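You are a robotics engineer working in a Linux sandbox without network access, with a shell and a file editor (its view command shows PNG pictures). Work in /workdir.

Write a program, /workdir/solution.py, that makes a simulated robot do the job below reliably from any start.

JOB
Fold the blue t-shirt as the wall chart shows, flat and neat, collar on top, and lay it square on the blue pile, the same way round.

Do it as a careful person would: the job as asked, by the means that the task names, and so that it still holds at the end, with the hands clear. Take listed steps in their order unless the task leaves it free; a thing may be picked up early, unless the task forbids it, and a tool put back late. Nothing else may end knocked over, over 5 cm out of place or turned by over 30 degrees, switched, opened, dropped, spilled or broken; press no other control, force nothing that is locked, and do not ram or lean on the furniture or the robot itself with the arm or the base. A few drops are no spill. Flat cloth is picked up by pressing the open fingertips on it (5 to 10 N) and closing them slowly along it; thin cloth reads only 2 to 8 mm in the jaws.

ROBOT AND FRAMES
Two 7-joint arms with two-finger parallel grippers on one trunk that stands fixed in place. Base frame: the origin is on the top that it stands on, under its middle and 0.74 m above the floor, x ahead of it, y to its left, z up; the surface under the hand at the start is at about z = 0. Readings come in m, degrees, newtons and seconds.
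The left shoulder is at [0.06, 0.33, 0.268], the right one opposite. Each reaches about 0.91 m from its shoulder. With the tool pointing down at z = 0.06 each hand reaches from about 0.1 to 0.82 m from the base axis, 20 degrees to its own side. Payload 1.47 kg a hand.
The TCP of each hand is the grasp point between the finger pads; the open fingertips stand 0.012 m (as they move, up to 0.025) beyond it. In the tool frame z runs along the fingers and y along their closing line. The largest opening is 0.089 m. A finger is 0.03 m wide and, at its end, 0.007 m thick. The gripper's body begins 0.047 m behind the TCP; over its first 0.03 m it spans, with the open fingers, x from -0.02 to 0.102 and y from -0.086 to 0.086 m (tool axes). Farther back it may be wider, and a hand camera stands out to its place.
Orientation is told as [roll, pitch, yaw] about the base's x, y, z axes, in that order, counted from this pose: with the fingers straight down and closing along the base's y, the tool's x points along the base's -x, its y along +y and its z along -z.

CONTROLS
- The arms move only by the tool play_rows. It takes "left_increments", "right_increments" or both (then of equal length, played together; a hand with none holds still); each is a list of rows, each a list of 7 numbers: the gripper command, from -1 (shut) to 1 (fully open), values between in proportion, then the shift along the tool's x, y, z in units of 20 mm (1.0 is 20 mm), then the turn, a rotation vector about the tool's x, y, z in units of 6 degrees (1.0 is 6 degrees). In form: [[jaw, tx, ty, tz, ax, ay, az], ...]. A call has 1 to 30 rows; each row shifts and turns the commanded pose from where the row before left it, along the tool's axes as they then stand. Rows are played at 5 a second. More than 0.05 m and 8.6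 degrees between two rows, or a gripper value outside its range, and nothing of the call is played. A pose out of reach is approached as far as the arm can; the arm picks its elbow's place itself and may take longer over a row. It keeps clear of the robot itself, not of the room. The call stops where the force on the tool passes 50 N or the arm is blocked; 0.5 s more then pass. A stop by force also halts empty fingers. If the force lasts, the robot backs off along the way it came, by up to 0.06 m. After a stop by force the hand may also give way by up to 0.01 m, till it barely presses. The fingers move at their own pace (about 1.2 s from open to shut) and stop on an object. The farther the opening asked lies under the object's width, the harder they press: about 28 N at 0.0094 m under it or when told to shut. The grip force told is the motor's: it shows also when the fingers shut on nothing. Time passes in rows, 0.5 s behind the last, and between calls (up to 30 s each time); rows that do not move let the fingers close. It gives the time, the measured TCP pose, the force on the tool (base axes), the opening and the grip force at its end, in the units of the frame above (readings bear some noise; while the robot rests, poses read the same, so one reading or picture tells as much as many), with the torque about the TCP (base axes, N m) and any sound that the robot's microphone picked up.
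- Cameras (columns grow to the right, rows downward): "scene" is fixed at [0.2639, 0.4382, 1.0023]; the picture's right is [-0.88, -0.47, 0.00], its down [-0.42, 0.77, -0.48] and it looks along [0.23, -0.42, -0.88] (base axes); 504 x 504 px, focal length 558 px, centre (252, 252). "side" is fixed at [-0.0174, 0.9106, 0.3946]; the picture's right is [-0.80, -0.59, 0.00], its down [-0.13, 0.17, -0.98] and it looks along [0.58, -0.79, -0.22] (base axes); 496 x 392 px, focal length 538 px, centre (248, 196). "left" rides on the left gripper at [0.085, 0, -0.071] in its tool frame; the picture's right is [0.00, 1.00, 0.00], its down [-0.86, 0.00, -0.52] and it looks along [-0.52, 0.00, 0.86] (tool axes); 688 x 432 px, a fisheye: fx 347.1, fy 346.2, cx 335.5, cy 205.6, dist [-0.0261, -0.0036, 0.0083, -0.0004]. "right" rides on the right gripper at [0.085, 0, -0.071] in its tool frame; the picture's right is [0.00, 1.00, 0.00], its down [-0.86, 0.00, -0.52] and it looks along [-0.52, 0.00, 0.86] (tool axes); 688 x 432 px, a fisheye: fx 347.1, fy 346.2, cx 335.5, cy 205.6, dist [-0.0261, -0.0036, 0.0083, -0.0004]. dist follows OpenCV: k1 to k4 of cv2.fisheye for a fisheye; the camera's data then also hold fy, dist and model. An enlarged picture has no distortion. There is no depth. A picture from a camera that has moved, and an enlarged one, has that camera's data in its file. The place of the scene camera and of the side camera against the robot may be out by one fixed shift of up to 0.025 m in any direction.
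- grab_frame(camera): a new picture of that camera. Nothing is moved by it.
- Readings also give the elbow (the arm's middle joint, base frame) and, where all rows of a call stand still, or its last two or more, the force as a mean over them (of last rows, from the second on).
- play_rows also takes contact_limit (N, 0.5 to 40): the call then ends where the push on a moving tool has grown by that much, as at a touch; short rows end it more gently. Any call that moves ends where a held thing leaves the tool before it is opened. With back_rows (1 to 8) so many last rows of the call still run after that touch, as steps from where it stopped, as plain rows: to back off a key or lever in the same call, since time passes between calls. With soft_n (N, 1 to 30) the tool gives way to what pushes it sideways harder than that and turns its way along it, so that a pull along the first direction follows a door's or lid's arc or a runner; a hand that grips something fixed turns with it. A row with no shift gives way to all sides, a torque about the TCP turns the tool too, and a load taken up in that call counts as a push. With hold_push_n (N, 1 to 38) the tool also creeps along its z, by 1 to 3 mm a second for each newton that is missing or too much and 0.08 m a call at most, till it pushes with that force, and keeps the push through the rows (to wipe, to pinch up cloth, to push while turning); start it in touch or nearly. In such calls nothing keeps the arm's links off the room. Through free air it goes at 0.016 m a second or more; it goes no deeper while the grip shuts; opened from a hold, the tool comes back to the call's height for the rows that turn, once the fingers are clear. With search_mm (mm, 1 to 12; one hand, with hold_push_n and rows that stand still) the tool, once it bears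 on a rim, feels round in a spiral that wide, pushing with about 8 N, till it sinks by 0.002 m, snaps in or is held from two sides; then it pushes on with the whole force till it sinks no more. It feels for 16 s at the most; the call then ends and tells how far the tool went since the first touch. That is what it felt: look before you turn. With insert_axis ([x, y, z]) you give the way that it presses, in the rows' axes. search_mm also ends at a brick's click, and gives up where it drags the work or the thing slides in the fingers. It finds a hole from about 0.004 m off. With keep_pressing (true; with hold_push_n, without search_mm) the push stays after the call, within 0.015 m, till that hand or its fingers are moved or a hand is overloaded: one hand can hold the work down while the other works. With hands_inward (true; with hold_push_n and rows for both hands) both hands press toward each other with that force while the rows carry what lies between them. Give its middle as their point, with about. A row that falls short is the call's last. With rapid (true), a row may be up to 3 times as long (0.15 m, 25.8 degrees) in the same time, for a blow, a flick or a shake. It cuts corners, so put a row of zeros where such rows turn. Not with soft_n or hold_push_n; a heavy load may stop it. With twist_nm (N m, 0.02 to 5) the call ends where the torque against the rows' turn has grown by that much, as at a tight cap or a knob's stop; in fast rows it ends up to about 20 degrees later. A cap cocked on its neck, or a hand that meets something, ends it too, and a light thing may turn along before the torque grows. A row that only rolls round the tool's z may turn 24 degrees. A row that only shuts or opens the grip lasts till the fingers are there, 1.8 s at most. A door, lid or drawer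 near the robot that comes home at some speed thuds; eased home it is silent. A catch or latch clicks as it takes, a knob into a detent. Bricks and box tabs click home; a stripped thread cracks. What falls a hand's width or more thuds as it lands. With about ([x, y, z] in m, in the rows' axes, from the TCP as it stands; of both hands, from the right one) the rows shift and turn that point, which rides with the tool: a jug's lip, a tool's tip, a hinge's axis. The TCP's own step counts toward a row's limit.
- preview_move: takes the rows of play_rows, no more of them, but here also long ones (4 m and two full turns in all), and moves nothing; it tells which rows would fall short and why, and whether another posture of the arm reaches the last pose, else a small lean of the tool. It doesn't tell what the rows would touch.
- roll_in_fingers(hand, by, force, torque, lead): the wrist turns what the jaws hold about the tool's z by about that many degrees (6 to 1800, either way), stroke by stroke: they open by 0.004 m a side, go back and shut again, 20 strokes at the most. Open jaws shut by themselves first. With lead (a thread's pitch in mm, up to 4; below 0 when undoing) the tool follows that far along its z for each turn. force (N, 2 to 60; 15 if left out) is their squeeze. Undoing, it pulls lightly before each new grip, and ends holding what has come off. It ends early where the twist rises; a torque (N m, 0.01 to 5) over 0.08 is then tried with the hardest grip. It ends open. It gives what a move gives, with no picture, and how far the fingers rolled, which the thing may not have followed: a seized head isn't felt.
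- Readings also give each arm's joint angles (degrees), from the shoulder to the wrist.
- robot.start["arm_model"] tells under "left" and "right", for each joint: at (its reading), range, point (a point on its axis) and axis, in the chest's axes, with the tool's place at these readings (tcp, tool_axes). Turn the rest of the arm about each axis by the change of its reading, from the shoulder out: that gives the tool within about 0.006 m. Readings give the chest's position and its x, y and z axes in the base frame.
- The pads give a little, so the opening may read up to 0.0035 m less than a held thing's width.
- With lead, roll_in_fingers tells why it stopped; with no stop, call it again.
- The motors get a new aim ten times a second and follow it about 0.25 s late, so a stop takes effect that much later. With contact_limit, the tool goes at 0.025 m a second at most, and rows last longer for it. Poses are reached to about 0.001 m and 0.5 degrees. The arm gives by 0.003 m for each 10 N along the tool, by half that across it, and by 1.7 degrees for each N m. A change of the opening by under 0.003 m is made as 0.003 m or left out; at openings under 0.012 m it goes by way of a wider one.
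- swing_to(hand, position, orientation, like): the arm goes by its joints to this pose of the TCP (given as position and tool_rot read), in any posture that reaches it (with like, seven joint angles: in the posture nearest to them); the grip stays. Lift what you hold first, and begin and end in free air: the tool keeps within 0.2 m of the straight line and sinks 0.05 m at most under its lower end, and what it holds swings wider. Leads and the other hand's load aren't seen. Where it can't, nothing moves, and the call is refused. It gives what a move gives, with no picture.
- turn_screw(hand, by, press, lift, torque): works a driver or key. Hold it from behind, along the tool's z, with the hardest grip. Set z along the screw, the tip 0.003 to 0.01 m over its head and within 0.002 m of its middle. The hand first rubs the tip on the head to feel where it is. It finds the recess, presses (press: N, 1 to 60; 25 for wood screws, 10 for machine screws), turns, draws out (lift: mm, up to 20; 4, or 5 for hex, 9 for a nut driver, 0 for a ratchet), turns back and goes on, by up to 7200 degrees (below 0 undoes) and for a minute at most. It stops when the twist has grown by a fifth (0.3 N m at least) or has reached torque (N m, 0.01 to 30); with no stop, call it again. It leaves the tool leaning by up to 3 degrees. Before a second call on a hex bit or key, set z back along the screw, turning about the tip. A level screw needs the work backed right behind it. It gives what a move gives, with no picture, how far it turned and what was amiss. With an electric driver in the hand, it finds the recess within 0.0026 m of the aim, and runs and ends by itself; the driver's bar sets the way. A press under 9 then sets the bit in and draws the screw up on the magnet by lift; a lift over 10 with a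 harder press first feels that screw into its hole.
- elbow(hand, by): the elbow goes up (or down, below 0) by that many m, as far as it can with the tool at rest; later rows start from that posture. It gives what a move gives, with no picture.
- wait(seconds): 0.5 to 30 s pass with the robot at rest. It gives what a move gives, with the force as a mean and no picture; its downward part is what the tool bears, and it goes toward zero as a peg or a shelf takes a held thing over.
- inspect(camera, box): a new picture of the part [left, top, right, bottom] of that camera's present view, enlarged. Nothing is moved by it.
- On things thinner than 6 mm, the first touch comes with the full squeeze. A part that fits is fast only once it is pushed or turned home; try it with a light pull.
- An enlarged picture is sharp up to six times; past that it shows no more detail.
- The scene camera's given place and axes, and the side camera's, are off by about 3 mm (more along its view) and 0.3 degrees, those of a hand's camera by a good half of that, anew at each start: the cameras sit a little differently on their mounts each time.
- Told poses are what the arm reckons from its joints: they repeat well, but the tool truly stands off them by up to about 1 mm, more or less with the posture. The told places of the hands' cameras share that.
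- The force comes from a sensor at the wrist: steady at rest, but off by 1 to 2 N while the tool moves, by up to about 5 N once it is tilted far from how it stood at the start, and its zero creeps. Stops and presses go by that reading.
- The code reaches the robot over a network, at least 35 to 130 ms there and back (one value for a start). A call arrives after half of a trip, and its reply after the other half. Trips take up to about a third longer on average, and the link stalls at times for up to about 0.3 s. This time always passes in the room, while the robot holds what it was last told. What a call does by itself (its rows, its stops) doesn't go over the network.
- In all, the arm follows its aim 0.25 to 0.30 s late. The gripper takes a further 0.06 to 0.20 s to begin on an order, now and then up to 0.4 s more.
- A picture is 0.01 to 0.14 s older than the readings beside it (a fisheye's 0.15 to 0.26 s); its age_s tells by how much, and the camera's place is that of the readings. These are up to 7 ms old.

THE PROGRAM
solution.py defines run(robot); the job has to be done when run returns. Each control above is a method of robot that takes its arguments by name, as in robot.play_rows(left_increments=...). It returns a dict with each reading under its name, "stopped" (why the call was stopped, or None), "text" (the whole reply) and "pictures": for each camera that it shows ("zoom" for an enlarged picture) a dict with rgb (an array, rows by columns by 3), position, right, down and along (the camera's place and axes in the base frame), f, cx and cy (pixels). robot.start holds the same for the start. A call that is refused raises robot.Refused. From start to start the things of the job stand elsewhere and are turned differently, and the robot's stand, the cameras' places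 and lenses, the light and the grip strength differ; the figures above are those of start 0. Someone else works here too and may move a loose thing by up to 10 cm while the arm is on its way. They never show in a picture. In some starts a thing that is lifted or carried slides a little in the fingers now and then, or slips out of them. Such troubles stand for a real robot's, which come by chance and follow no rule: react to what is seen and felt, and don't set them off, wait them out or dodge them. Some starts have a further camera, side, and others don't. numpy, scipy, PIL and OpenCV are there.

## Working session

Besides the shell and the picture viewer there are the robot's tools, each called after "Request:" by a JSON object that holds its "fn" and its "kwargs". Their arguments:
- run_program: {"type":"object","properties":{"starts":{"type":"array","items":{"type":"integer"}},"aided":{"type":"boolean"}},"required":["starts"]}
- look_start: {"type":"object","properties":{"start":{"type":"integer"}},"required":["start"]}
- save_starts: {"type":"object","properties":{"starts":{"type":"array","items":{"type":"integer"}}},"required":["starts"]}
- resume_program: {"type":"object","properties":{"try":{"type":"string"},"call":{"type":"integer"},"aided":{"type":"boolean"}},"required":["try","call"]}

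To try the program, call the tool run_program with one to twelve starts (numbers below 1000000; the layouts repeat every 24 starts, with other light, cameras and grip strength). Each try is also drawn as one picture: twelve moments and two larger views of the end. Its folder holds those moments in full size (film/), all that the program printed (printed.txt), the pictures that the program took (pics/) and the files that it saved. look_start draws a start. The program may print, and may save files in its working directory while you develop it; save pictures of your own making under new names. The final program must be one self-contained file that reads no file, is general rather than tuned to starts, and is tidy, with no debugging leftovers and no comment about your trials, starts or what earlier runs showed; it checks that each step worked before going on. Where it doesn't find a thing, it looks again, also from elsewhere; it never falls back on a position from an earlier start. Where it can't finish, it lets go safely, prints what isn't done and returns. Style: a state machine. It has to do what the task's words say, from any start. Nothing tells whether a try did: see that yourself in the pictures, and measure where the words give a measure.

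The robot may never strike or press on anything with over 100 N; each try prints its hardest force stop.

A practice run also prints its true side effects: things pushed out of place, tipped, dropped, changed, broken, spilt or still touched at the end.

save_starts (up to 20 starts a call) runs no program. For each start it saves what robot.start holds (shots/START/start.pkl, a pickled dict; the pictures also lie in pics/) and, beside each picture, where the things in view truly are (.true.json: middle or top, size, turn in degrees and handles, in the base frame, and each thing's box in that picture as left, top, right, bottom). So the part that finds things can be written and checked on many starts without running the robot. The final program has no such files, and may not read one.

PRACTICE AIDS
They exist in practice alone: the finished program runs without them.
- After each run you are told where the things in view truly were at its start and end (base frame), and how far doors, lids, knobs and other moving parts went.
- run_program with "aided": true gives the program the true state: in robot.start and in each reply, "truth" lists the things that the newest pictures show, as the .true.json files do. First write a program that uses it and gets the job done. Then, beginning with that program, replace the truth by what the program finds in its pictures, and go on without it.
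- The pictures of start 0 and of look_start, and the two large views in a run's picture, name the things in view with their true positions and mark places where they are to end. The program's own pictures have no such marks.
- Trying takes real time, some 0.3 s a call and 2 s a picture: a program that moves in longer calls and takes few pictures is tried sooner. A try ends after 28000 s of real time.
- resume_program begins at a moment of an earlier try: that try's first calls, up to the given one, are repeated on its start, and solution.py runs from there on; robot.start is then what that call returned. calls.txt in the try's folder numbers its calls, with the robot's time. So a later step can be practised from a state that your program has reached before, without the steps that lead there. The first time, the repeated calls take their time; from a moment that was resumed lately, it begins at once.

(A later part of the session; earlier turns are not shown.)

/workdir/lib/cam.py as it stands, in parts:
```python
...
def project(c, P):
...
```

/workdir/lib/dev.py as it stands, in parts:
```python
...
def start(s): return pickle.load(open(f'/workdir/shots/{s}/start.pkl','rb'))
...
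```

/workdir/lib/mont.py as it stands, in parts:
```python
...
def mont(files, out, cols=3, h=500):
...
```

```bash
cd /workdir; ls runs; for r in runs/00[4-9]*; do echo $r; cut -c1-250 $r/printed.txt; done
```

```text
003_start0
004_start0
004_start17
004_start6
004_start9
runs/004_start0
wall clock 8116.459357500076
[   3.7s t=3.0] spin stop=None l: p=[0.4451, 0.461, 0.2794] o=[-0.1, 0.0, -90.2] F=[0.1, 0.1, 0.3] w=0.0888 r: p=[0.4632, 0.0065, 0.2764] o=[-0.1, -0.2, 89.5] F=[-0.1, -0.2, -0.1] w=0.0888
   joints [-16.3, -13.6, -2.2, 122.7, -0.6, 71.1, 71.6] [42.3, 9.1, -2.7, 97.9, 0.6, 72.8, 130.0]
[   7.6s t=6.0] go stop=None l: p=[0.3674, 0.2529, 0.2003] o=[0.2, -30.8, -90.0] F=[0.1, 0.0, 0.4] w=0.0888 r: p=[0.3521, -0.2496, 0.4007] o=[0.2, 0.0, 90.4] F=[0.0, -0.1, -0.1] w=0.0888
   joints [-4.7, -27.9, -0.9, 151.4, 34.1, 64.0, 67.2] [37.2, -32.9, -14.2, 117.1, -7.6, 95.1, 114.1]
grab left 2.24
Traceback (most recent call last):
  File "solution.py", line 110, in run
    p=A.grab('left'); uv=project(p,c); A.zoom('left',[uv[0]-190,uv[1]-190,uv[0]+190,uv[1]+190])
                                       ~~~~~~^^^^^^^^^^^^^^^^^^^^^^^^^^^^^^^^^^^^^^^^^^^^^^^^^^
  File "solution.py", line 66, in zoom
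    return self.robot.inspect(camera=cam, box=[int(b) for b in box])["pictures"]["zoom"]
           ~~~~~~~~~~~~~~~~~~^^^^^^^^^^^^^^^^^^^^^^^^^^^^^^^^^^^^^^^
Refused: -66 is not a number from 0 to 432
runs/004_start17
wall clock 8116.448087453842
[   4.7s t=2.8] spin stop=None l: p=[0.4197, 0.3291, 0.316] o=[0.1, -0.2, -71.7] F=[-0.2, -0.3, 0.2] w=0.0888 r: p=[0.4558, -0.0809, 0.2682] o=[0.1, 0.0, 135.0] F=[0.3, 0.0, -0.3] w=0.0888
   joints [140.2, -104.5, -24.0, 113.9, -72.2, 155.3, -175.6] [23.5, -1.6, 8.6, 112.1, 0.2, 69.7, 77.0]
[   6.6s t=3.9] go stop=None l: p=[0.4053, 0.2953, 0.2838] o=[-1.1, -8.7, -76.7] F=[0.1, -0.1, -0.1] w=0.0888 r: p=[0.4196, -0.1372, 0.3113] o=[0.0, 0.1, 120.0] F=[0.0, -0.1, -0.3] w=0.0888
   joints [143.9, -115.7, -20.2, 122.7, -72.5, 152.3, -175.4] [20.8, -13.9, 6.6, 117.7, 1.5, 76.2, 86.8]
grab left 1.77
[0.4775 0.08   0.012 ] -101.44933798850002
[  12.1s t=5.5] go stop=None l: p=[0.4065, 0.2908, 0.2824] o=[-1.3, -8.5, -76.7] F=[-0.4, -0.1, 0.0] w=0.0405 r: p=[0.4202, -0.1367, 0.3115] o=[0.2, 0.2, 120.2] F=[0.0, -0.2, 0.1] w=0.0888
   joints [144.2, -115.7, -20.9, 122.6, -72.8, 152.0, -175.3] [20.9, -13.6, 6.6, 117.4, 1.4, 76.4, 86.8]
grab left 2.24
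[  15.6s t=6.7] go stop=None l: p=[0.4057, 0.2899, 0.2803] o=[-1.3, -8.5, -76.7] F=[-0.1, 0.0, -0.2] w=0.0405 r: p=[0.4202, -0.1367, 0.3115] o=[0.2, 0.2, 120.2] F=[0.2, -0.1, 0.1] w=0.0888
[  18.7s t=9.3] close stop=None l: p=[0.4047, 0.2892, 0.279] o=[-1.3, -8.4, -76.7] F=[-0.3, -0.1, 0.1] w=0.0 r: p=[0.4202, -0.1367, 0.3115] o=[0.2, 0.2, 120.2] F=[0.0, -0.2, 0.0] w=0.0888
grab left 1.81
[  21.9s t=10.3] go stop=None l: p=[0.4106, 0.2711, 0.2734] o=[-1.6, -8.0, -76.6] F=[-0.1, -0.1, -0.2] w=0.0 r: p=[0.4079, -0.1558, 0.3178] o=[0.2, 0.1, 120.2] F=[0.0, -0.2, -0.1] w=0.0888
   joints [144.2, -115.8, -24.3, 123.3, -74.5, 149.5, -175.0] [20.2, -17.5, 5.5, 119.9, 1.5, 77.7, 84.9]
grab right 2.32
grab side 0.6
{'name': 'blue t-shirt', 'centre': [0.374, 0.101, 0.022], 'corners': [[0.31, 0.206, 0.003], [0.317, 0.011, 0.011], [0.468, 0.04, 0.002], [0.417, 0.221, 0.023]], 'top_z': 0.062, 'own_corners': [[0.38, 0.132, 0.001], [0.354, 0.117, 0.002], [0.383, 0.04
wall clock 8141.267109870911
runs/004_start6
wall clock 8119.708442687988
[   3.9s t=3.0] spin stop=None l: p=[0.4191, 0.4844, 0.2687] o=[-0.1, 0.0, -90.2] F=[-0.1, 0.1, 0.1] w=0.0888 r: p=[0.3903, 0.0293, 0.3339] o=[-0.1, -0.2, 89.8] F=[0.1, -0.2, -0.1] w=0.0888
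   joints [-42.9, -17.3, 17.6, 127.1, 5.4, 69.6, 61.8] [41.4, 1.6, 6.1, 97.7, -0.1, 80.5, 137.7]
[   7.4s t=5.4] go stop=None l: p=[0.4511, 0.3391, 0.2003] o=[0.2, -31.2, -90.2] F=[-0.4, 0.3, 0.0] w=0.0888 r: p=[0.3511, -0.2497, 0.4002] o=[0.2, 0.0, 90.2] F=[-0.1, 0.1, -0.1] w=0.0888
   joints [-35.0, -7.2, 17.1, 131.6, 34.0, 69.7, 55.5] [34.9, -32.8, -12.7, 117.3, -6.8, 95.0, 113.4]
grab left 2.34
Traceback (most recent call last):
  File "solution.py", line 110, in run
    p=A.grab('left'); uv=project(p,c); A.zoom('left',[uv[0]-190,uv[1]-190,uv[0]+190,uv[1]+190])
                                       ~~~~~~^^^^^^^^^^^^^^^^^^^^^^^^^^^^^^^^^^^^^^^^^^^^^^^^^^
  File "solution.py", line 66, in zoom
    return self.robot.inspect(camera=cam, box=[int(b) for b in box])["pictures"]["zoom"]
           ~~~~~~~~~~~~~~~~~~^^^^^^^^^^^^^^^^^^^^^^^^^^^^^^^^^^^^^^^
Refused: -67 is not a number from 0 to 432
runs/004_start9
wall clock 8119.60791349411
[   3.9s t=2.6] spin stop=None l: p=[0.4237, 0.3256, 0.2708] o=[-0.1, -0.2, -69.4] F=[0.4, -0.2, 0.0] w=0.0888 r: p=[0.4587, -0.0578, 0.3429] o=[0.0, 0.0, 134.9] F=[0.2, -0.1, 0.2] w=0.0888
   joints [139.7, -112.7, -25.8, 120.5, -77.4, 155.5, -175.5] [30.8, 0.9, 3.6, 97.0, 0.0, 82.2, 79.4]
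[   5.5s t=3.5] go stop=None l: p=[0.4211, 0.3084, 0.265] o=[-0.5, -3.0, -71.5] F=[0.6, 0.3, 0.1] w=0.0888 r: p=[0.4402, -0.0897, 0.3518] o=[0.0, 0.0, 127.3] F=[0.1, -0.2, -0.4] w=0.0888
   joints [142.1, -115.5, -24.4, 122.3, -77.9, 154.7, -175.4] [29.6, -5.5, 2.5, 102.7, 0.3, 82.8, 84.8]
grab left 1.92
Traceback (most recent call last):
  File "solution.py", line 110, in run
    p=A.grab('left'); uv=project(p,c); A.zoom('left',[uv[0]-190,uv[1]-190,uv[0]+190,uv[1]+190])
                                       ~~~~~~^^^^^^^^^^^^^^^^^^^^^^^^^^^^^^^^^^^^^^^^^^^^^^^^^^
  File "solution.py", line 66, in zoom
    return self.robot.inspect(camera=cam, box=[int(b) for b in box])["pictures"]["zoom"]
           ~~~~~~~~~~~~~~~~~~^^^^^^^^^^^^^^^^^^^^^^^^^^^^^^^^^^^^^^^
Refused: 463 is not a number from 0 to 432
```

```bash
cd /workdir; cat > t.py <<'EOF'
from lib.dev import *
for s in range(28):
    d=start(s); print(s,np.round(d['left_joint angles']).astype(int),np.round(d['left_elbow'],2),d['left_tool_rot'],np.round(d['right_joint angles']).astype(int),d['right_tool_rot'])
EOF
python3 t.py
```

```text
0 [-26 -14   6 123   2  71 160] [0.04 0.32 0.56] [0.0, 0.0, 0.0] [  29    9   12   98   -2   73 -139] [0.0, 0.0, 0.0]
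1 [  46  -39  -25  125  -16   92 -155] [-0.03  0.45  0.53] [0.0, 0.0, 0.0] [  26    6   13  101   -1   74 -141] [0.0, 0.0, 0.0]
2 [  42  -36  -23  124  -13   90 -156] [-0.02  0.43  0.53] [-0.1, 0.0, 0.0] [  35   -9    5  114    1   75 -140] [0.0, 0.0, -0.1]
3 [-40  -8  28 118   4  69 166] [0.08 0.32 0.57] [0.0, 0.0, 0.0] [  44  -17   -7  116   -2   81 -142] [0.0, 0.0, 0.0]
4 [-30 -25  13 130   5  75 160] [-0.    0.28  0.55] [0.0, 0.1, -0.1] [  44    2    4   99    0   79 -132] [0.0, 0.0, 0.0]
5 [  52  -32  -28  123  -14   86 -152] [0.01 0.44 0.54] [0.0, 0.1, 0.0] [  37   -8    4  114    1   74 -140] [0.1, 0.0, 0.0]
6 [-58 -19  30 127  10  70 148] [0.05 0.27 0.56] [0.0, 0.0, 0.1] [  42    2    6   97    0   81 -132] [0.0, 0.0, 0.1]
7 [  53  -35  -43  131  -23   77 -159] [0.01 0.46 0.53] [-0.1, 0.0, 0.1] [  36   -8    5  112    1   76 -139] [0.0, 0.0, 0.1]
8 [-44 -17  19 128   6  68 152] [0.05 0.29 0.56] [0.1, 0.0, -0.1] [  32   11   10   99   -2   70 -138] [0.0, 0.0, 0.0]
9 [  90  -66  -56  126  -50   99 -132] [0.11 0.58 0.42] [0.0, 0.0, 0.1] [  30    1    4   97    0   82 -146] [0.0, -0.1, 0.1]
10 [-48 -36  29 126  17  87 155] [-0.01  0.21  0.53] [0.0, 0.0, 0.0] [  20   14   20   89   -5   78 -140] [-0.1, 0.1, 0.1]
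11 [-46 -38  23 131  14  85 151] [-0.02  0.22  0.53] [-0.1, 0.1, 0.0] [  38   -7    4  112    0   76 -139] [0.0, 0.0, 0.0]
12 [  75  -53  -50  128  -37   92 -142] [0.04 0.55 0.47] [0.0, -0.1, 0.0] [  43  -14   -5  114   -1   80 -141] [0.0, 0.0, -0.1]
13 [  76  -44  -41  122  -28   94 -138] [0.05 0.51 0.5 ] [0.0, 0.0, 0.0] [  47  -17  -10  124   -3   73 -142] [-0.2, 0.0, 0.1]
14 [  46  -37  -27  134  -16   80 -154] [-0.02  0.45  0.53] [0.1, 0.0, 0.0] [  35   -8    6  108    1   80 -139] [-0.1, 0.0, -0.1]
15 [-39 -20  10 129   4  71 148] [0.03 0.29 0.56] [0.0, 0.0, 0.0] [  38   14    5   92   -1   74 -136] [0.0, 0.0, 0.0]
16 [  63  -42  -34  122  -22   94 -146] [0.01 0.49 0.52] [0.1, 0.1, 0.0] [  40  -11    0  109    0   83 -141] [0.0, 0.0, 0.0]
17 [  75  -47  -51  123  -34   91 -146] [0.05 0.53 0.49] [0.0, 0.0, 0.1] [  27   -2    6  112    0   70 -148] [0.0, 0.0, 0.2]
18 [  77  -34  -63  124  -31   76 -152] [0.07 0.48 0.52] [0.0, 0.0, 0.0] [  30    1    4  111    0   68 -146] [0.1, 0.0, 0.0]
19 [  66  -54  -40  129  -32   97 -144] [0.   0.54 0.47] [0.0, 0.0, 0.1] [  38  -11    2  120    0   70 -141] [0.0, -0.2, -0.1]
20 [-98 -57  50 116  41 104 126] [0.13 0.11 0.46] [0.0, 0.0, 0.0] [  31   11   11   84   -2   86 -138] [0.0, -0.1, 0.1]
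21 [  56  -46  -33  131  -23   91 -148] [-0.02  0.5   0.5 ] [0.0, 0.1, 0.2] [  13   11   24   92   -5   78 -143] [-0.2, -0.1, 0.0]
22 [  73  -44  -40  124  -27   92 -140] [0.04 0.5  0.51] [0.1, 0.0, 0.0] [  13   10   24   84   -4   87 -143] [0.0, 0.1, 0.0]
23 [  70  -46  -38  122  -26   96 -141] [0.03 0.51 0.5 ] [0.0, 0.0, -0.1] [  28    4    9   95   -1   81 -143] [0.0, 0.0, 0.0]
24 [-46 -23  12 120   4  82 144] [0.02 0.28 0.56] [0.0, 0.0, 0.0] [  32   10   10   84   -2   86 -139] [0.1, 0.0, 0.0]
25 [  46  -39  -26  124  -16   91 -154] [-0.02  0.45  0.53] [-0.1, -0.1, -0.1] [  35  -10    5  116    1   74 -141] [0.0, 0.0, 0.0]
26 [-52 -51  29 128  22  99 150] [-0.04  0.16  0.49] [0.0, 0.0, 0.0] [   9   14   28   96   -7   72 -141] [0.0, 0.0, 0.0]
27 [ -81   64  116  112  -56  102 -138] [0.15 0.57 0.42] [-0.1, -0.1, 0.2] [  40  -13   -2  111    0   82 -142] [0.0, 0.0, 0.0]
```

```bash
cd /workdir; cat > lib/base.py <<'EOF'
import time
import numpy as np
import cv2
from scipy.spatial.transform import Rotation as Rot
np.set_printoptions(precision=3, suppress=True, linewidth=200)
HANDS = ("left", "right")
SHOULDER = {"left": np.array([0.06, 0.33, 0.268]), "right": np.array([0.06, -0.33, 0.268])}
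SIDE = {"left": 1.0, "right": -1.0}
T0 = time.time()
def log(*a):
    with open("log.txt", "a") as f: print(*a, file=f)
def unit(v): v = np.asarray(v, float); return v / max(np.linalg.norm(v), 1e-9)
def heading(v): return float(np.degrees(np.arctan2(v[1], v[0])))
def toward(deg): return np.array([np.cos(np.radians(deg)), np.sin(np.radians(deg))])
def wrap(a): return (a + 180.0) % 360.0 - 180.0
def jaw_for(w): return float(np.clip(w / 0.0444 - 1, -1, 1))
def axes_of(turn, lean):
    return (Rot.from_rotvec([lean[1], -lean[0], 0.0], degrees=True) * Rot.from_euler("z", turn, degrees=True)).as_matrix() @ np.diag([1.0, -1.0, -1.0])
def pose_axes(q): return axes_of(q[3], q[4:6])

class Arms:
    """pose vector: x, y, z, turn, lean x, lean y, opening"""
    def __init__(self, robot):
        self.robot = robot
        self.r = dict(robot.start)
        self.gap = {h: (0.0888 if self.r[h + "_opening"] > 0.085 else 0.0 if self.r[h + "_grip_force"] > 8 else self.r[h + "_opening"]) for h in HANDS}
        self.n = 0
    def call(self, name, tag="", **kw):
        rep = getattr(self.robot, name)(**kw)
        self.n += 1
        self.r.update(rep); r = self.r
        if name not in ("grab_frame", "inspect", "preview_move"):
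            log(f"#{self.n} [{time.time()-T0:.0f}s t={r['time']:.1f}] {tag or name}", (rep.get('stopped') or '')[:60],
              *[f"| {h[0]} {self.pose(h)[:3]} {np.round(self.pose(h)[3:6]).astype(int)} F{r[h+'_wrist_force']} w{r[h+'_opening']*1000:.1f}" for h in HANDS])
        return rep
    def axes(self, h):
        return Rot.from_euler("xyz", self.r[h + "_tool_rot"], degrees=True).as_matrix() @ np.diag([-1.0, 1.0, -1.0])
    def pose(self, h):
        p = np.array(self.r[h + "_position"], float); R = self.axes(h)
        z = R[:, 2]; lean = unit(z[:2]) * np.degrees(np.arctan2(np.hypot(z[0], z[1]), -z[2]))
        turn = heading(Rot.from_rotvec([-lean[1], lean[0], 0.0], degrees=True).apply(R[:, 0]))
        guess = heading(p - SHOULDER[h]) + SIDE[h] * self.r[h + "_joint angles"][6]
        return np.array([*p, guess + wrap(turn - guess), *lean, self.gap[h]])
    def at(self, h, p=None, turn=None, lean=None, gap=None, base=None):
        q = (self.pose(h) if base is None else base).copy()
        if p is not None: q[:3] = p
        if turn is not None: q[3] = turn
        if lean is not None: q[4:6] = lean
        if gap is not None: q[6] = gap
        return q
    def way(self, h, *steps):
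        out = []
        for s in steps: out.append(self.at(h, base=out[-1] if out else None, **s))
        return out
    def rows(self, h, path):
        p, R = self.pose(h)[:3], self.axes(h)
        out = []
        for q in path:
            Q = pose_axes(q)
            out.append([jaw_for(q[6]), *(R.T @ (q[:3] - p) / 0.02).tolist(), *(Rot.from_matrix(R.T @ Q).as_rotvec(degrees=True) / 6).tolist()])
            p, R = q[:3], Q
        return out
    def go(self, tag="go", step=0.045, swing=8.0, still=0, **kw):
        goals = {h: kw.pop(h) for h in HANDS if h in kw}
        goals = {h: self.way(h, *(g if isinstance(g, list) else [g])) for h, g in goals.items()}
        legs = max(map(len, goals.values()))
        cur = {h: self.pose(h) for h in goals}; path = {h: [] for h in goals}
        for k in range(legs):
            aim = {h: g[min(k, len(g) - 1)] for h, g in goals.items()}
            n = max([1] + [int(np.ceil(max(np.linalg.norm((aim[h] - cur[h])[:3]) / step, np.linalg.norm((aim[h] - cur[h])[3:6]) / swing) - 1e-6)) for h in goals])
            for h in goals:
                for i in range(1, n + 1):
                    q = cur[h] + (aim[h] - cur[h]) * i / n; q[6] = aim[h][6]; path[h].append(q)
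            cur = aim
        for h in goals: path[h] += [path[h][-1]] * still
        for a in range(0, len(path[next(iter(goals))]), 30):
            rows = {h + "_increments": self.rows(h, path[h][a:a + 30]) for h in goals}
            for h in goals: self.gap[h] = path[h][a:a + 30][-1][6]
            rep = self.call("play_rows", tag, **rows, **kw)
            if rep["stopped"]: break
        err = {h: round(float(np.linalg.norm(self.pose(h)[:3] - cur[h][:3])), 4) for h in goals}
        if max(err.values()) > 0.004 and 'hold_push_n' not in kw and 'contact_limit' not in kw: log("   short", err, [np.round(self.r[h + "_joint angles"]) for h in goals], rep['text'].split('\n')[-1][:200])
        return rep
    def home(self):
        turns = {h: -SIDE[h] * self.r[h + "_joint angles"][6] for h in HANDS}
        n = int(np.ceil(max(map(abs, turns.values())) / 23.0))
        self.call("play_rows", "spin", **{h + "_increments": [[1, 0, 0, 0, 0, 0, -t / n / 6]] * n for h, t in turns.items()})
        self.go("home", left=dict(p=(0.27, 0.27, 0.40), turn=0), right=dict(p=(0.30, -0.22, 0.40), turn=0))
        for h in HANDS:
            j = self.r[h + "_joint angles"]; log(h, j)
            if abs(j[2]) > 60 or abs(j[4]) > 60:
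                self.call("swing_to", hand=h, position=self.r[h + "_position"], orientation=self.r[h + "_tool_rot"], like=[15, -35, 0, 125, 0, 90, 15]); log(h, self.r[h + "_joint angles"])
    def shut(self, hands, push=7, rows=4):
        self.call("play_rows", "shut", hold_push_n=push, **{h + "_increments": [[jaw_for(w), 0, 0, 0, 0, 0, 0] for w in np.linspace(self.gap[h], 0, rows + 1)] for h in hands})
        for h in hands: self.gap[h] = 0.0
    def grab(self, cam):
        return self.call("grab_frame", camera=cam)["pictures"][cam]
    def zoom(self, cam, box):
        W, H = (688, 432) if cam in HANDS else (504, 504) if cam == "scene" else (496, 392)
        box = np.clip(np.round(box), 0, [W, H, W, H])
        return self.call("inspect", camera=cam, box=[int(b) for b in box])["pictures"]["zoom"]
def camera_pose(eye, turn, lean):
    """tool pose that puts the hand camera at eye"""
    return dict(p=np.asarray(eye, float) - axes_of(turn, lean) @ [0.085, 0, -0.071], turn=turn, lean=lean)
def shirt_truth(A): return [t for t in A.r['truth'] if t['name'] == 'blue t-shirt'][0]
def start_id(A):
    import hashlib
    return tuple(np.round(A.r['left_position'],3))
EOF
cat > lib/build.sh <<'EOF'
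#!/bin/bash
cat /workdir/lib/base.py /workdir/lib/cam.py "$@" > /workdir/solution.py; python3 -m py_compile /workdir/solution.py && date
EOF
chmod +x lib/build.sh
cat > e2.py <<'EOF'
def run(robot):
    A = Arms(robot)
    T = shirt_truth(A); c=np.array(T['centre'])
    mode = {(0.367,0.143):0, (0.451,0.229):1, (0.415,0.069):2, (0.374,0.101):3,(0.43,0.158):4,(0.415,0.168):5,(0.418,0.215):6,(0.463,0.218):7}[tuple(T['centre'][:2])]
    A.home()
    A.go(left=camera_pose((c[0]+0.03,c[1],0.33),0,(20,0)), right=dict(p=(0.35,-0.25,0.4),turn=-90))
    p=A.grab('left'); uv=project(p,c); A.zoom('left',[uv[0]-150,uv[1]-150,uv[0]+150,uv[1]+150])
    if mode==0:
        for w in (0.089,0.06,0.04,0.025,0.0):
            A.go(left=dict(p=(0.35,0.42,0.035),turn=0,lean=(0,0),gap=w),still=4)
            A.go(left=dict(p=(0.35,0.42,0.0)),contact_limit=5)
            A.call('wait','touch %s'%w,seconds=0.5)
        A.go(left=dict(p=(0.35,0.42,0.15)))
    a=heading(np.array(T['neck'])-c)
    def loc(x,y): return np.array([*(c[:2]+toward(a)*x+toward(a+90)*y),0])
    g,gap={0:(loc(-0.084,0.028),0.04),1:(loc(-0.084,0.028),0.06),2:(loc(0.02,-0.08),0.04),3:(loc(0.09,-0.04),0.04),4:(loc(-0.04,-0.09),0.04),5:(loc(-0.08,0.08),0.04),6:(loc(0.02,0.11),0.04),7:(loc(-0.09,-0.03),0.04)}[mode]
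    turn=(heading(g-c)+90+60)%180-60
    A.go(left=[dict(p=(g[0],g[1],0.12),turn=turn,lean=(0,0),gap=gap),dict(p=(g[0],g[1],0.035))])
    A.grab('left')
    A.go('press',left=dict(),still=2,hold_push_n=7)
    A.shut(['left'])
    A.grab('left')
    A.go(left=[dict(p=(g[0],g[1],0.2)),dict(p=(0.35,0.25,0.57),turn=60)], right=[dict(p=(0.35,-0.25,0.35)),dict(p=(0.35,-0.22,0.35),lean=(0,50))])
    A.grab('right'); A.grab('side'); log(shirt_truth(A))
EOF
lib/build.sh e2.py
```

```text
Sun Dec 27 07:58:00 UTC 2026
```

Request:
{"fn": "run_program", "kwargs": {"starts": [0,6,9,17,27,10,20,15], "aided": true}}

```text
start 0: the program ran to its end; ended at 44 s after 29 calls; force stops 0; side effects: tee is still touched; picture: runs/005_start0/film.png
truly, at the start (base frame, m): blue t-shirt middle [0.367, 0.143, 0.022], its own corners (two of the hem, then the upper outer ends) [[0.368, 0.174, 0.001], [0.345, 0.155, 0.002], [0.385, 0.087, 0.001], [0.284, 0.175, 0.006]], the middle of its top edge [0.448, 0.139, 0.012], 25% lying open; folded blue t-shirt middle [0.416, -0.092, 0.031], turned -121.0 degrees; folded blue t-shirt middle [0.424, -0.09, 0.01], turned -124.0 degrees; star paperweight middle [0.205, 0.521, 0.008], turned -82.0 degrees; teal mailer right lid wing middle [0.263, 0.732, 0.002], turned to 0.0 degrees (shut 90.0, open 0.0); heart paperweight middle [0.113, 0.521, 0.008], turned -100.0 degrees; minute hand middle [0.396, -0.326, 0.004], turned -82.0 degrees; mailer leaflet middle [0.557, 0.846, 0.133], turned -90.0 degrees
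truly, at the end (base frame, m): blue t-shirt middle [0.351, 0.243, 0.367], its own corners (two of the hem, then the upper outer ends) [[0.359, 0.28, 0.463], [0.341, 0.315, 0.387], [0.321, 0.18, 0.123], [0.35, 0.246, 0.546]], the middle of its top edge [0.32, 0.227, 0.297], 11% lying open; folded blue t-shirt middle [0.416, -0.092, 0.031], turned -121.0 degrees; small hour marker middle [0.303, -0.322, 0.012], turned -90.0 degrees; minute hand middle [0.396, -0.326, 0.004], turned -82.0 degrees; folded blue t-shirt middle [0.424, -0.09, 0.01], turned -124.0 degrees; small hour marker middle [0.303, -0.367, 0.012], turned -90.0 degrees; hour hand middle [0.387, -0.392, 0.004], turned -82.0 degrees; large hour marker middle [0.303, -0.412, 0.012], turned -90.0 degrees; marker holder middle [0.258, -0.389, 0.004], turned -90.0 degrees; small hour marker middle [0.303, -0.457, 0.012], turned -90.0 degrees; dial nut middle [0.373, -0.459, 0.005], turned -90.0 degrees
truly, parts that move: teal mailer right lid wing turns from 90 (shut) to 0 (open) degrees: 0 at the start, 0 to 0 on the way, 0 at the end; teal mailer right inner wall turns from 90 (shut) to 0 (open) degrees: 0 at the start, 0 to 0 on the way, 0 at the end; teal mailer right back ear turns from 90 (shut) to 0 (open) degrees: 0 at the start, 0 to 0 on the way, 0 at the end; teal mailer right wall top turns from 90 (shut) to 0 (open) degrees: 0 at the start, 0 to 0 on the way, 0 at the end; teal mailer right outer wall turns from 90 (shut) to 0 (open) degrees: -0 at the start, -0 to -0 on the way, -0 at the end

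start 6: the program ran to its end; ended at 20 s after 13 calls; force stops 0; side effects: tee is still touched; picture: runs/005_start6/film.png
truly, at the start (base frame, m): blue t-shirt middle [0.451, 0.229, 0.022], its own corners (two of the hem, then the upper outer ends) [[0.442, 0.259, 0.001], [0.426, 0.234, 0.002], [0.485, 0.182, 0.001], [0.362, 0.234, 0.006]], the middle of its top edge [0.529, 0.251, 0.012], 24% lying open; star paperweight middle [0.255, 0.521, 0.008], turned -82.0 degrees; folded blue t-shirt middle [0.248, -0.057, 0.031], turned -95.0 degrees; folded blue t-shirt middle [0.258, -0.06, 0.01], turned -98.0 degrees; heart paperweight middle [0.163, 0.521, 0.008], turned -100.0 degrees; teal mailer right lid wing middle [0.312, 0.732, 0.002], turned to 0.0 degrees (shut 90.0, open 0.0); teal mailer right back ear middle [0.214, 0.723, 0.002], turned to 0.0 degrees (shut 90.0, open 0.0); teal mailer right inner wall middle [0.118, 0.632, 0.002], turned to 0.0 degrees (shut 90.0, open 0.0); teal mailer right wall top middle [0.118, 0.671, 0.002], turned to 0.0 degrees (shut 90.0, open 0.0); mailer leaflet middle [0.606, 0.846, 0.133], turned -90.0 degrees; teal mailer tuck flap middle [0.405, 0.846, 0.002], turned to -0.0 degrees (shut 90.0, open 0.0)
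truly, at the end (base frame, m): blue t-shirt middle [0.345, 0.238, 0.402], its own corners (two of the hem, then the upper outer ends) [[0.325, 0.273, 0.464], [0.282, 0.263, 0.402], [0.35, 0.2, 0.182], [0.35, 0.249, 0.547]], the middle of its top edge [0.318, 0.249, 0.293], 11% lying open; small hour marker middle [0.353, -0.321, 0.012], turned -90.0 degrees; large hour marker middle [0.308, -0.321, 0.012], turned -90.0 degrees; small hour marker middle [0.263, -0.321, 0.012], turned -90.0 degrees; small hour marker middle [0.353, -0.366, 0.012], turned -90.0 degrees; folded blue t-shirt middle [0.248, -0.057, 0.031], turned -95.0 degrees; minute hand middle [0.446, -0.326, 0.004], turned -82.0 degrees; large hour marker middle [0.263, -0.366, 0.012], turned -90.0 degrees; marker holder middle [0.308, -0.389, 0.004], turned -90.0 degrees; large hour marker middle [0.353, -0.411, 0.012], turned -90.0 degrees; folded blue t-shirt middle [0.258, -0.06, 0.01], turned -98.0 degrees; hour hand middle [0.437, -0.392, 0.004], turned -82.0 degrees
truly, parts that move: teal mailer right lid wing turns from 90 (shut) to 0 (open) degrees: 0 at the start, 0 to 0 on the way, 0 at the end; teal mailer right back ear turns from 90 (shut) to 0 (open) degrees: 0 at the start, 0 to 0 on the way, 0 at the end; teal mailer right inner wall turns from 90 (shut) to 0 (open) degrees: 0 at the start, 0 to 0 on the way, 0 at the end; teal mailer right wall top turns from 90 (shut) to 0 (open) degrees: 0 at the start, 0 to 0 on the way, 0 at the end; teal mailer tuck flap turns from 90 (shut) to 0 (open) degrees: -0 at the start, -0 to -0 on the way, -0 at the end

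start 9: the program ran to its end; ended at 19 s after 13 calls; force stops 0; side effects: tee is still touched; picture: runs/005_start9/film.png
truly, at the start (base frame, m): blue t-shirt middle [0.415, 0.069, 0.022], its own corners (two of the hem, then the upper outer ends) [[0.409, 0.1, 0.001], [0.39, 0.076, 0.002], [0.443, 0.019, 0.001], [0.327, 0.083, 0.006]], the middle of its top edge [0.494, 0.083, 0.012], 25% lying open; star paperweight middle [0.255, 0.421, 0.008], turned -82.0 degrees; heart paperweight middle [0.163, 0.421, 0.008], turned -100.0 degrees; folded blue t-shirt middle [0.352, -0.251, 0.031], turned -68.0 degrees; folded blue t-shirt middle [0.36, -0.243, 0.01], turned -71.0 degrees; teal mailer right lid wing middle [0.313, 0.632, 0.002], turned to 0.0 degrees (shut 90.0, open 0.0)
truly, at the end (base frame, m): blue t-shirt middle [0.359, 0.264, 0.404], its own corners (two of the hem, then the upper outer ends) [[0.324, 0.222, 0.214], [0.419, 0.257, 0.372], [0.388, 0.229, 0.484], [0.352, 0.289, 0.196]], the middle of its top edge [0.446, 0.306, 0.437], 9% lying open; folded blue t-shirt middle [0.352, -0.251, 0.031], turned -68.0 degrees; folded blue t-shirt middle [0.36, -0.243, 0.01], turned -71.0 degrees; small hour marker middle [0.353, -0.422, 0.012], turned -90.0 degrees; large hour marker middle [0.308, -0.422, 0.012], turned -90.0 degrees; small hour marker middle [0.263, -0.422, 0.012], turned -90.0 degrees; minute hand middle [0.446, -0.426, 0.004], turned -82.0 degrees; small hour marker middle [0.353, -0.467, 0.012], turned -90.0 degrees; small hour marker middle [0.308, -0.467, 0.012], turned -90.0 degrees; large hour marker middle [0.263, -0.467, 0.012], turned -90.0 degrees; marker holder middle [0.308, -0.489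, 0.004], turned -90.0 degrees; large hour marker middle [0.353, -0.512, 0.012], turned -90.0 degrees; small hour marker middle [0.308, -0.512, 0.012], turned -90.0 degrees; hour hand middle [0.437, -0.492, 0.004], turned -82.0 degrees
truly, parts that move: teal mailer right lid wing turns from 90 (shut) to 0 (open) degrees: 0 at the start, 0 to 0 on the way, 0 at the end

start 17: the program ran to its end; ended at 18 s after 13 calls; force stops 0; side effects: tee is still touched; picture: runs/005_start17/film.png
truly, at the start (base frame, m): blue t-shirt middle [0.374, 0.101, 0.022], its own corners (two of the hem, then the upper outer ends) [[0.38, 0.132, 0.001], [0.354, 0.117, 0.002], [0.383, 0.044, 0.001], [0.298, 0.146, 0.006]], the middle of its top edge [0.453, 0.085, 0.012], 24% lying open; folded blue t-shirt middle [0.436, -0.186, 0.031], turned -99.0 degrees; folded blue t-shirt middle [0.446, -0.188, 0.01], turned -102.0 degrees; star paperweight middle [0.205, 0.421, 0.008], turned -82.0 degrees; heart paperweight middle [0.113, 0.421, 0.008], turned -100.0 degrees; minute hand middle [0.396, -0.426, 0.004], turned -82.0 degrees
truly, at the end (base frame, m): blue t-shirt middle [0.338, 0.241, 0.349], its own corners (two of the hem, then the upper outer ends) [[0.311, 0.265, 0.121], [0.325, 0.22, 0.192], [0.354, 0.193, 0.418], [0.376, 0.243, 0.221]], the middle of its top edge [0.388, 0.252, 0.466], 10% lying open; folded blue t-shirt middle [0.436, -0.186, 0.031], turned -99.0 degrees; folded blue t-shirt middle [0.446, -0.188, 0.01], turned -102.0 degrees; small hour marker middle [0.303, -0.421, 0.012], turned -90.0 degrees; large hour marker middle [0.258, -0.421, 0.012], turned -90.0 degrees; minute hand middle [0.396, -0.426,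 0.004], turned -82.0 degrees; small hour marker middle [0.213, -0.421, 0.012], turned -90.0 degrees; large hour marker middle [0.213, -0.466, 0.012], turned -90.0 degrees; hour hand middle [0.387, -0.492, 0.004], turned -82.0 degrees; marker holder middle [0.258, -0.489, 0.004], turned -90.0 degrees; large hour marker middle [0.303, -0.511, 0.012], turned -90.0 degrees

start 27: the program ran to its end; ended at 22 s after 14 calls; force stops 0; side effects: tee is still touched; picture: runs/005_start27/film.png
truly, at the start (base frame, m): blue t-shirt middle [0.43, 0.158, 0.022], its own corners (two of the hem, then the upper outer ends) [[0.42, 0.188, 0.001], [0.405, 0.162, 0.002], [0.466, 0.113, 0.001], [0.342, 0.16, 0.006]], the middle of its top edge [0.507, 0.183, 0.012], 24% lying open; folded blue t-shirt middle [0.306, -0.183, 0.031], turned -61.0 degrees; folded blue t-shirt middle [0.312, -0.178, 0.01], turned -64.0 degrees; star paperweight middle [0.255, 0.421, 0.008], turned -82.0 degrees; heart paperweight middle [0.163, 0.421, 0.008], turned -100.0 degrees; teal mailer right lid wing middle [0.312, 0.632, 0.002], turned to 0.0 degrees (shut 90.0, open 0.0)
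truly, at the end (base frame, m): blue t-shirt middle [0.355, 0.27, 0.338], its own corners (two of the hem, then the upper outer ends) [[0.308, 0.279, 0.127], [0.441, 0.244, 0.302], [0.381, 0.236, 0.472], [0.337, 0.304, 0.134]], the middle of its top edge [0.43, 0.308, 0.336], 11% lying open; folded blue t-shirt middle [0.306, -0.183, 0.031], turned -61.0 degrees; folded blue t-shirt middle [0.312, -0.178, 0.01], turned -64.0 degrees; large hour marker middle [0.308, -0.421, 0.012], turned -90.0 degrees; small hour marker middle [0.263, -0.421, 0.012], turned -90.0 degrees; small hour marker middle [0.353, -0.466, 0.012], turned -90.0 degrees; small hour marker middle [0.308, -0.466, 0.012], turned -90.0 degrees; large hour marker middle [0.263, -0.466, 0.012], turned -90.0 degrees; marker holder middle [0.308, -0.489, 0.004], turned -90.0 degrees; large hour marker middle [0.353, -0.511, 0.012], turned -90.0 degrees; small hour marker middle [0.308, -0.511, 0.012], turned -90.0 degrees
truly, parts that move: teal mailer right lid wing turns from 90 (shut) to 0 (open) degrees: 0 at the start, 0 to 0 on the way, 0 at the end

start 10: the program ran to its end; ended at 23 s after 13 calls; force stops 0; side effects: tee is still touched; picture: runs/005_start10/film.png
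truly, at the start (base frame, m): blue t-shirt middle [0.415, 0.168, 0.022], its own corners (two of the hem, then the upper outer ends) [[0.405, 0.198, 0.001], [0.39, 0.172, 0.002], [0.45, 0.122, 0.001], [0.326, 0.171, 0.006]], the middle of its top edge [0.492, 0.192, 0.012], 25% lying open; folded blue t-shirt middle [0.282, -0.124, 0.031], turned -120.0 degrees; folded blue t-shirt middle [0.29, -0.121, 0.01], turned -123.0 degrees; star paperweight middle [0.255, 0.521, 0.008], turned -82.0 degrees; heart paperweight middle [0.163, 0.521, 0.008], turned -100.0 degrees; minute hand middle [0.446, -0.326, 0.004], turned -82.0 degrees
truly, at the end (base frame, m): blue t-shirt middle [0.37, 0.274, 0.308], its own corners (two of the hem, then the upper outer ends) [[0.282, 0.272, 0.266], [0.418, 0.241, 0.106], [0.386, 0.328, 0.105], [0.361, 0.206, 0.525]], the middle of its top edge [0.291, 0.281, 0.308], 12% lying open; folded blue t-shirt middle [0.282, -0.124, 0.031], turned -120.0 degrees; small hour marker middle [0.353, -0.321, 0.012], turned -90.0 degrees; folded blue t-shirt middle [0.29, -0.121, 0.01], turned -123.0 degrees; small hour marker middle [0.353, -0.366, 0.012], turned -90.0 degrees; minute hand middle [0.446, -0.326, 0.004], turned -82.0 degrees; marker holder middle [0.308, -0.389, 0.004], turned -90.0 degrees; large hour marker middle [0.353, -0.411, 0.012], turned -90.0 degrees; hour hand middle [0.437, -0.392, 0.004], turned -82.0 degrees; dial nut middle [0.423, -0.459, 0.005], turned -90.0 degrees

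start 20: the program ran to its end; ended at 18 s after 13 calls; force stops 0; side effects: tee is still touched; picture: runs/005_start20/film.png
truly, at the start (base frame, m): blue t-shirt middle [0.418, 0.215, 0.022], its own corners (two of the hem, then the upper outer ends) [[0.422, 0.246, 0.001], [0.397, 0.23, 0.002], [0.43, 0.159, 0.001], [0.339, 0.255, 0.006]], the middle of its top edge [0.498, 0.204, 0.012], 24% lying open; folded blue t-shirt middle [0.393, -0.13, 0.031], turned -59.0 degrees; folded blue t-shirt middle [0.398, -0.125, 0.01], turned -61.0 degrees; star paperweight middle [0.255, 0.521, 0.008], turned -82.0 degrees; heart paperweight middle [0.163, 0.521, 0.008], turned -100.0 degrees
truly, at the end (base frame, m): blue t-shirt middle [0.357, 0.248, 0.412], its own corners (two of the hem, then the upper outer ends) [[0.334, 0.231, 0.315], [0.361, 0.235, 0.229], [0.421, 0.264, 0.256], [0.285, 0.185, 0.428]], the middle of its top edge [0.354, 0.332, 0.402], 14% lying open; folded blue t-shirt middle [0.393, -0.13, 0.031], turned -59.0 degrees; small hour marker middle [0.353, -0.322, 0.012], turned -90.0 degrees; large hour marker middle [0.308, -0.322, 0.012], turned -90.0 degrees; folded blue t-shirt middle [0.398, -0.125, 0.01], turned -61.0 degrees; small hour marker middle [0.263, -0.322, 0.012], turned -90.0 degrees; small hour marker middle [0.353, -0.367, 0.012], turned -90.0 degrees; minute hand middle [0.446, -0.326, 0.004], turned -82.0 degrees; marker holder middle [0.308, -0.389, 0.004], turned -90.0 degrees; hour hand middle [0.437, -0.392, 0.004], turned -82.0 degrees

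start 15: the program ran to its end; ended at 22 s after 13 calls; force stops 0; side effects: tee is still touched; picture: runs/005_start15/film.png
truly, at the start (base frame, m): blue t-shirt middle [0.463, 0.218, 0.022], its own corners (two of the hem, then the upper outer ends) [[0.445, 0.244, 0.001], [0.438, 0.215, 0.002], [0.509, 0.183, 0.001], [0.377, 0.197, 0.006]], the middle of its top edge [0.531, 0.261, 0.012], 25% lying open; star paperweight middle [0.255, 0.521, 0.008], turned -82.0 degrees; folded blue t-shirt middle [0.308, -0.093, 0.031], turned -81.0 degrees; folded blue t-shirt middle [0.319, -0.082, 0.01], turned -84.0 degrees; heart paperweight middle [0.163, 0.521, 0.008], turned -100.0 degrees; teal mailer right lid wing middle [0.313, 0.732, 0.002], turned to 0.0 degrees (shut 90.0, open 0.0); teal mailer right back ear middle [0.215, 0.723, 0.002], turned to 0.0 degrees (shut 90.0, open 0.0); teal mailer right inner wall middle [0.118, 0.632, 0.002], turned to 0.0 degrees (shut 90.0, open 0.0); teal mailer right wall top middle [0.118, 0.671, 0.002], turned to 0.0 degrees (shut 90.0, open 0.0); boxed key chain middle [0.053, 0.521, 0.008], turned -86.0 degrees; teal mailer tuck flap middle [0.405, 0.846, 0.002], turned to -0.0 degrees (shut 90.0, open 0.0); teal mailer right outer wall middle [0.118, 0.711, 0.002], turned to -0.0 degrees (shut 90.0, open 0.0); teal mailer lid middle [0.312, 0.846, 0.002], turned to -0.0 degrees (shut 90.0, open 0.0); mailer leaflet middle [0.607, 0.846, 0.133], turned -90.0 degrees
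truly, at the end (base frame, m): blue t-shirt middle [0.341, 0.249, 0.355], its own corners (two of the hem, then the upper outer ends) [[0.366, 0.204, 0.438], [0.43, 0.229, 0.39], [0.366, 0.332, 0.187], [0.376, 0.186, 0.243]], the middle of its top edge [0.326, 0.216, 0.196], 13% lying open; folded blue t-shirt middle [0.308, -0.093, 0.031], turned -81.0 degrees; large hour marker middle [0.308, -0.322, 0.012], turned -90.0 degrees; folded blue t-shirt middle [0.319, -0.082, 0.01], turned -84.0 degrees; minute hand middle [0.446, -0.326, 0.004], turned -82.0 degrees; large hour marker middle [0.263, -0.367, 0.012], turned -90.0 degrees; marker holder middle [0.308, -0.389, 0.004], turned -90.0 degrees
truly, parts that move: teal mailer right lid wing turns from 90 (shut) to 0 (open) degrees: 0 at the start, 0 to 0 on the way, 0 at the end; teal mailer right back ear turns from 90 (shut) to 0 (open) degrees: 0 at the start, 0 to 0 on the way, 0 at the end; teal mailer right inner wall turns from 90 (shut) to 0 (open) degrees: 0 at the start, 0 to 0 on the way, 0 at the end; teal mailer right wall top turns from 90 (shut) to 0 (open) degrees: 0 at the start, 0 to 0 on the way, 0 at the end; teal mailer tuck flap turns from 90 (shut) to 0 (open) degrees: -0 at the start, -0 to -0 on the way, -0 at the end; teal mailer right outer wall turns from 90 (shut) to 0 (open) degrees: -0 at the start, -0 to -0 on the way, -0 at the end; teal mailer lid turns from 90 (shut) to 0 (open) degrees: -0 at the start, -0 to -0 on the way, -0 at the end
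```

```bash
cd /workdir; cut -c1-200 runs/005_start0/log.txt | grep -E "touch|press|shut|short"; echo; cut -c1-200 runs/005_start27/log.txt; for s in 6 9 17 10 20 15; do tail -2 runs/005_start$s/log.txt | head -1 | cut -c1-120; done; F=""; for s in 0 6 9 17 27 10 20 15; do F="$F $(ls runs/005_start$s/pics/*_right.png | tail -1)"; done; python3 - <<EOF
from lib.dev import *
ims=[]
for f in "$F".split():
    im=cv2.imread(f)[::-1,::-1][:,150:540].copy(); cv2.putText(im,f.split('/')[1],(4,20),0,0.6,(0,0,255),2); ims.append(im)
mont(ims,'v/a.png',4,432)
EOF
ls runs/005_start6/pics | grep png
```

```text
#8 [24s t=15.0] touch 0.089  | l [0.35  0.42  0.012] [0 0 0] F[0.5, -0.3, 1.0] w88.8 | r [ 0.35  -0.251  0.4  ] [-90   0   0] F[-0.3, 0.1, 0.0] w88.8
#11 [30s t=19.2] touch 0.06  | l [0.35  0.42  0.021] [0 0 0] F[0.6, 0.1, 1.1] w59.9 | r [ 0.35  -0.251  0.4  ] [-90   0   0] F[-0.2, 0.0, -0.1] w88.8
#14 [36s t=23.3] touch 0.04  | l [0.35  0.42  0.024] [0 0 0] F[-0.5, -0.2, 1.4] w40.0 | r [ 0.35  -0.251  0.4  ] [-90   0   0] F[-0.3, 0.1, -0.2] w88.8
#17 [42s t=27.3] touch 0.025  | l [0.35  0.42  0.025] [0 0 0] F[0.2, -0.1, 0.8] w24.9 | r [ 0.35  -0.251  0.4  ] [-90   0   0] F[-0.3, -0.1, -0.2] w88.8
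#20 [48s t=31.4] touch 0.0  | l [0.35  0.42  0.024] [0 0 0] F[0.2, -0.4, 0.7] w0.0 | r [ 0.35  -0.251  0.4  ] [-90   0   0] F[-0.1, 0.0, -0.1] w88.8
#24 [85s t=36.7] press  | l [0.285 0.175 0.032] [69  0  0] F[-0.3, -0.3, 2.4] w40.0 | r [ 0.35  -0.251  0.4  ] [-90   0   0] F[-0.3, 0.0, -0.1] w88.8
#25 [144s t=40.1] shut  | l [0.286 0.174 0.029] [69  0  0] F[1.3, -0.5, 8.1] w3.1 | r [ 0.35  -0.251  0.4  ] [-90   0   0] F[-0.1, -0.2, -0.1] w88.8

#1 [3s t=2.1] spin  | l [0.492 0.355 0.282] [-41   0   0] F[0.1, 0.0, 0.1] w88.7 | r [ 0.384 -0.076  0.347] [38  0  0] F[0.4, 0.0, 0.1] w88.7
#2 [5s t=4.0] home  | l [0.27  0.271 0.4  ] [0 0 0] F[0.3, 0.2, -0.1] w88.7 | r [ 0.299 -0.221  0.399] [0 0 0] F[0.0, 0.1, 0.2] w88.7
left [-125.1, 52.3, 161.9, 125.6, -14.8, 104.4, 39.5]
#3 [12s t=8.2] swing_to  | l [0.27  0.271 0.4  ] [0 0 0] F[0.0, -0.3, 0.1] w88.7 | r [ 0.3  -0.22  0.4 ] [0 0 0] F[0.1, -0.1, -0.1] w88.7
left [14.3, -47.5, 0.7, 126.5, 0.6, 100.6, 14.8]
right [15.7, -39.3, 5.3, 122.1, 3.2, 96.9, 20.1]
#4 [16s t=11.2] go  | l [0.403 0.158 0.234] [ 0 20  0] F[0.0, -0.1, 0.1] w88.7 | r [ 0.35 -0.25  0.4 ] [-90   0   0] F[-0.3, 0.1, 0.0] w88.7
#7 [31s t=13.5] go  | l [0.421 0.06  0.035] [-6  0  0] F[0.3, -0.1, 0.3] w40.3 | r [ 0.35 -0.25  0.4 ] [-90   0   0] F[-0.2, 0.0, -0.1] w88.7
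#9 [53s t=14.9] press  | l [0.421 0.059 0.029] [-6  1  0] F[-1.0, 0.4, 4.6] w40.3 | r [ 0.35 -0.25  0.4 ] [-90   0   0] F[-0.2, 0.1, -0.1] w88.7
#10 [98s t=17.7] shut  | l [0.422 0.059 0.03 ] [-6  0  0] F[-0.8, 0.5, 6.6] w3.2 | r [ 0.35 -0.25  0.4 ] [-90   0   0] F[-0.2, 0.1, 0.0] w88.7
#12 [156s t=21.3] go  | l [0.35  0.251 0.565] [60  0  0] F[0.2, 0.2, -0.8] w3.2 | r [ 0.35 -0.22  0.35] [-90   0  50] F[0.8, 2.3, 0.9] w88.7
   short {'left': 0.0048, 'right': 0.0003} [array([ -3., -15.,  12.,  73.,   4., 122.,  71.]), array([ -5., -35.,  -8., 140.,  44.,  88.,  73.])] chest axes: [[1.0, 0.0, 0.0], [0.0, 1.0, 0.0], [0.0, 0
{'name': 'blue t-shirt', 'centre': [0.354, 0.272, 0.338], 'corners': [[0.278, 0.313, 0.175], [0.31, 0.225, 0.213], [0.446, 0.255, 0.3], [0.399, 0.342, 0.42]], 'top_z': 0.55, 'own_corners': [[0.306, 0.
#11 [186s t=20.1] go  | l [0.35  0.248 0.567] [60  0  0] F[0.0, -0.3, -0.6] w4.0 | r [ 0.35  -0.221  0.35 ] [-90   0  50
   short {'left': 0.0043, 'right': 0.0005} [array([ 37., -15., -15.,  71.,  -4., 122.,  80.]), array([  2., -36., -13., 
   short {'left': 0.0041, 'right': 0.001} [array([ 11., -15.,   2.,  73.,   1., 122.,  75.]), array([ -3., -35.,  -9., 1
#11 [191s t=22.6] go  | l [0.353 0.25  0.567] [60  0  0] F[0.1, 0.3, -0.6] w2.7 | r [ 0.35  -0.221  0.349] [-90   0  50]
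#11 [168s t=17.5] go  | l [0.349 0.248 0.568] [60  0  0] F[-0.2, -0.1, -0.4] w4.4 | r [ 0.35 -0.22  0.35] [-90   0  50] 
   short {'left': 0.0043, 'right': 0.0004} [array([-18., -16.,  22.,  72.,   7., 123.,  68.]), array([ 19., -40., -25., 
000_left.png
000_right.png
000_scene.png
000_side.png
005_left.png
006_zoom.png
008_left.png
012_left.png
014_right.png
015_side.png
```

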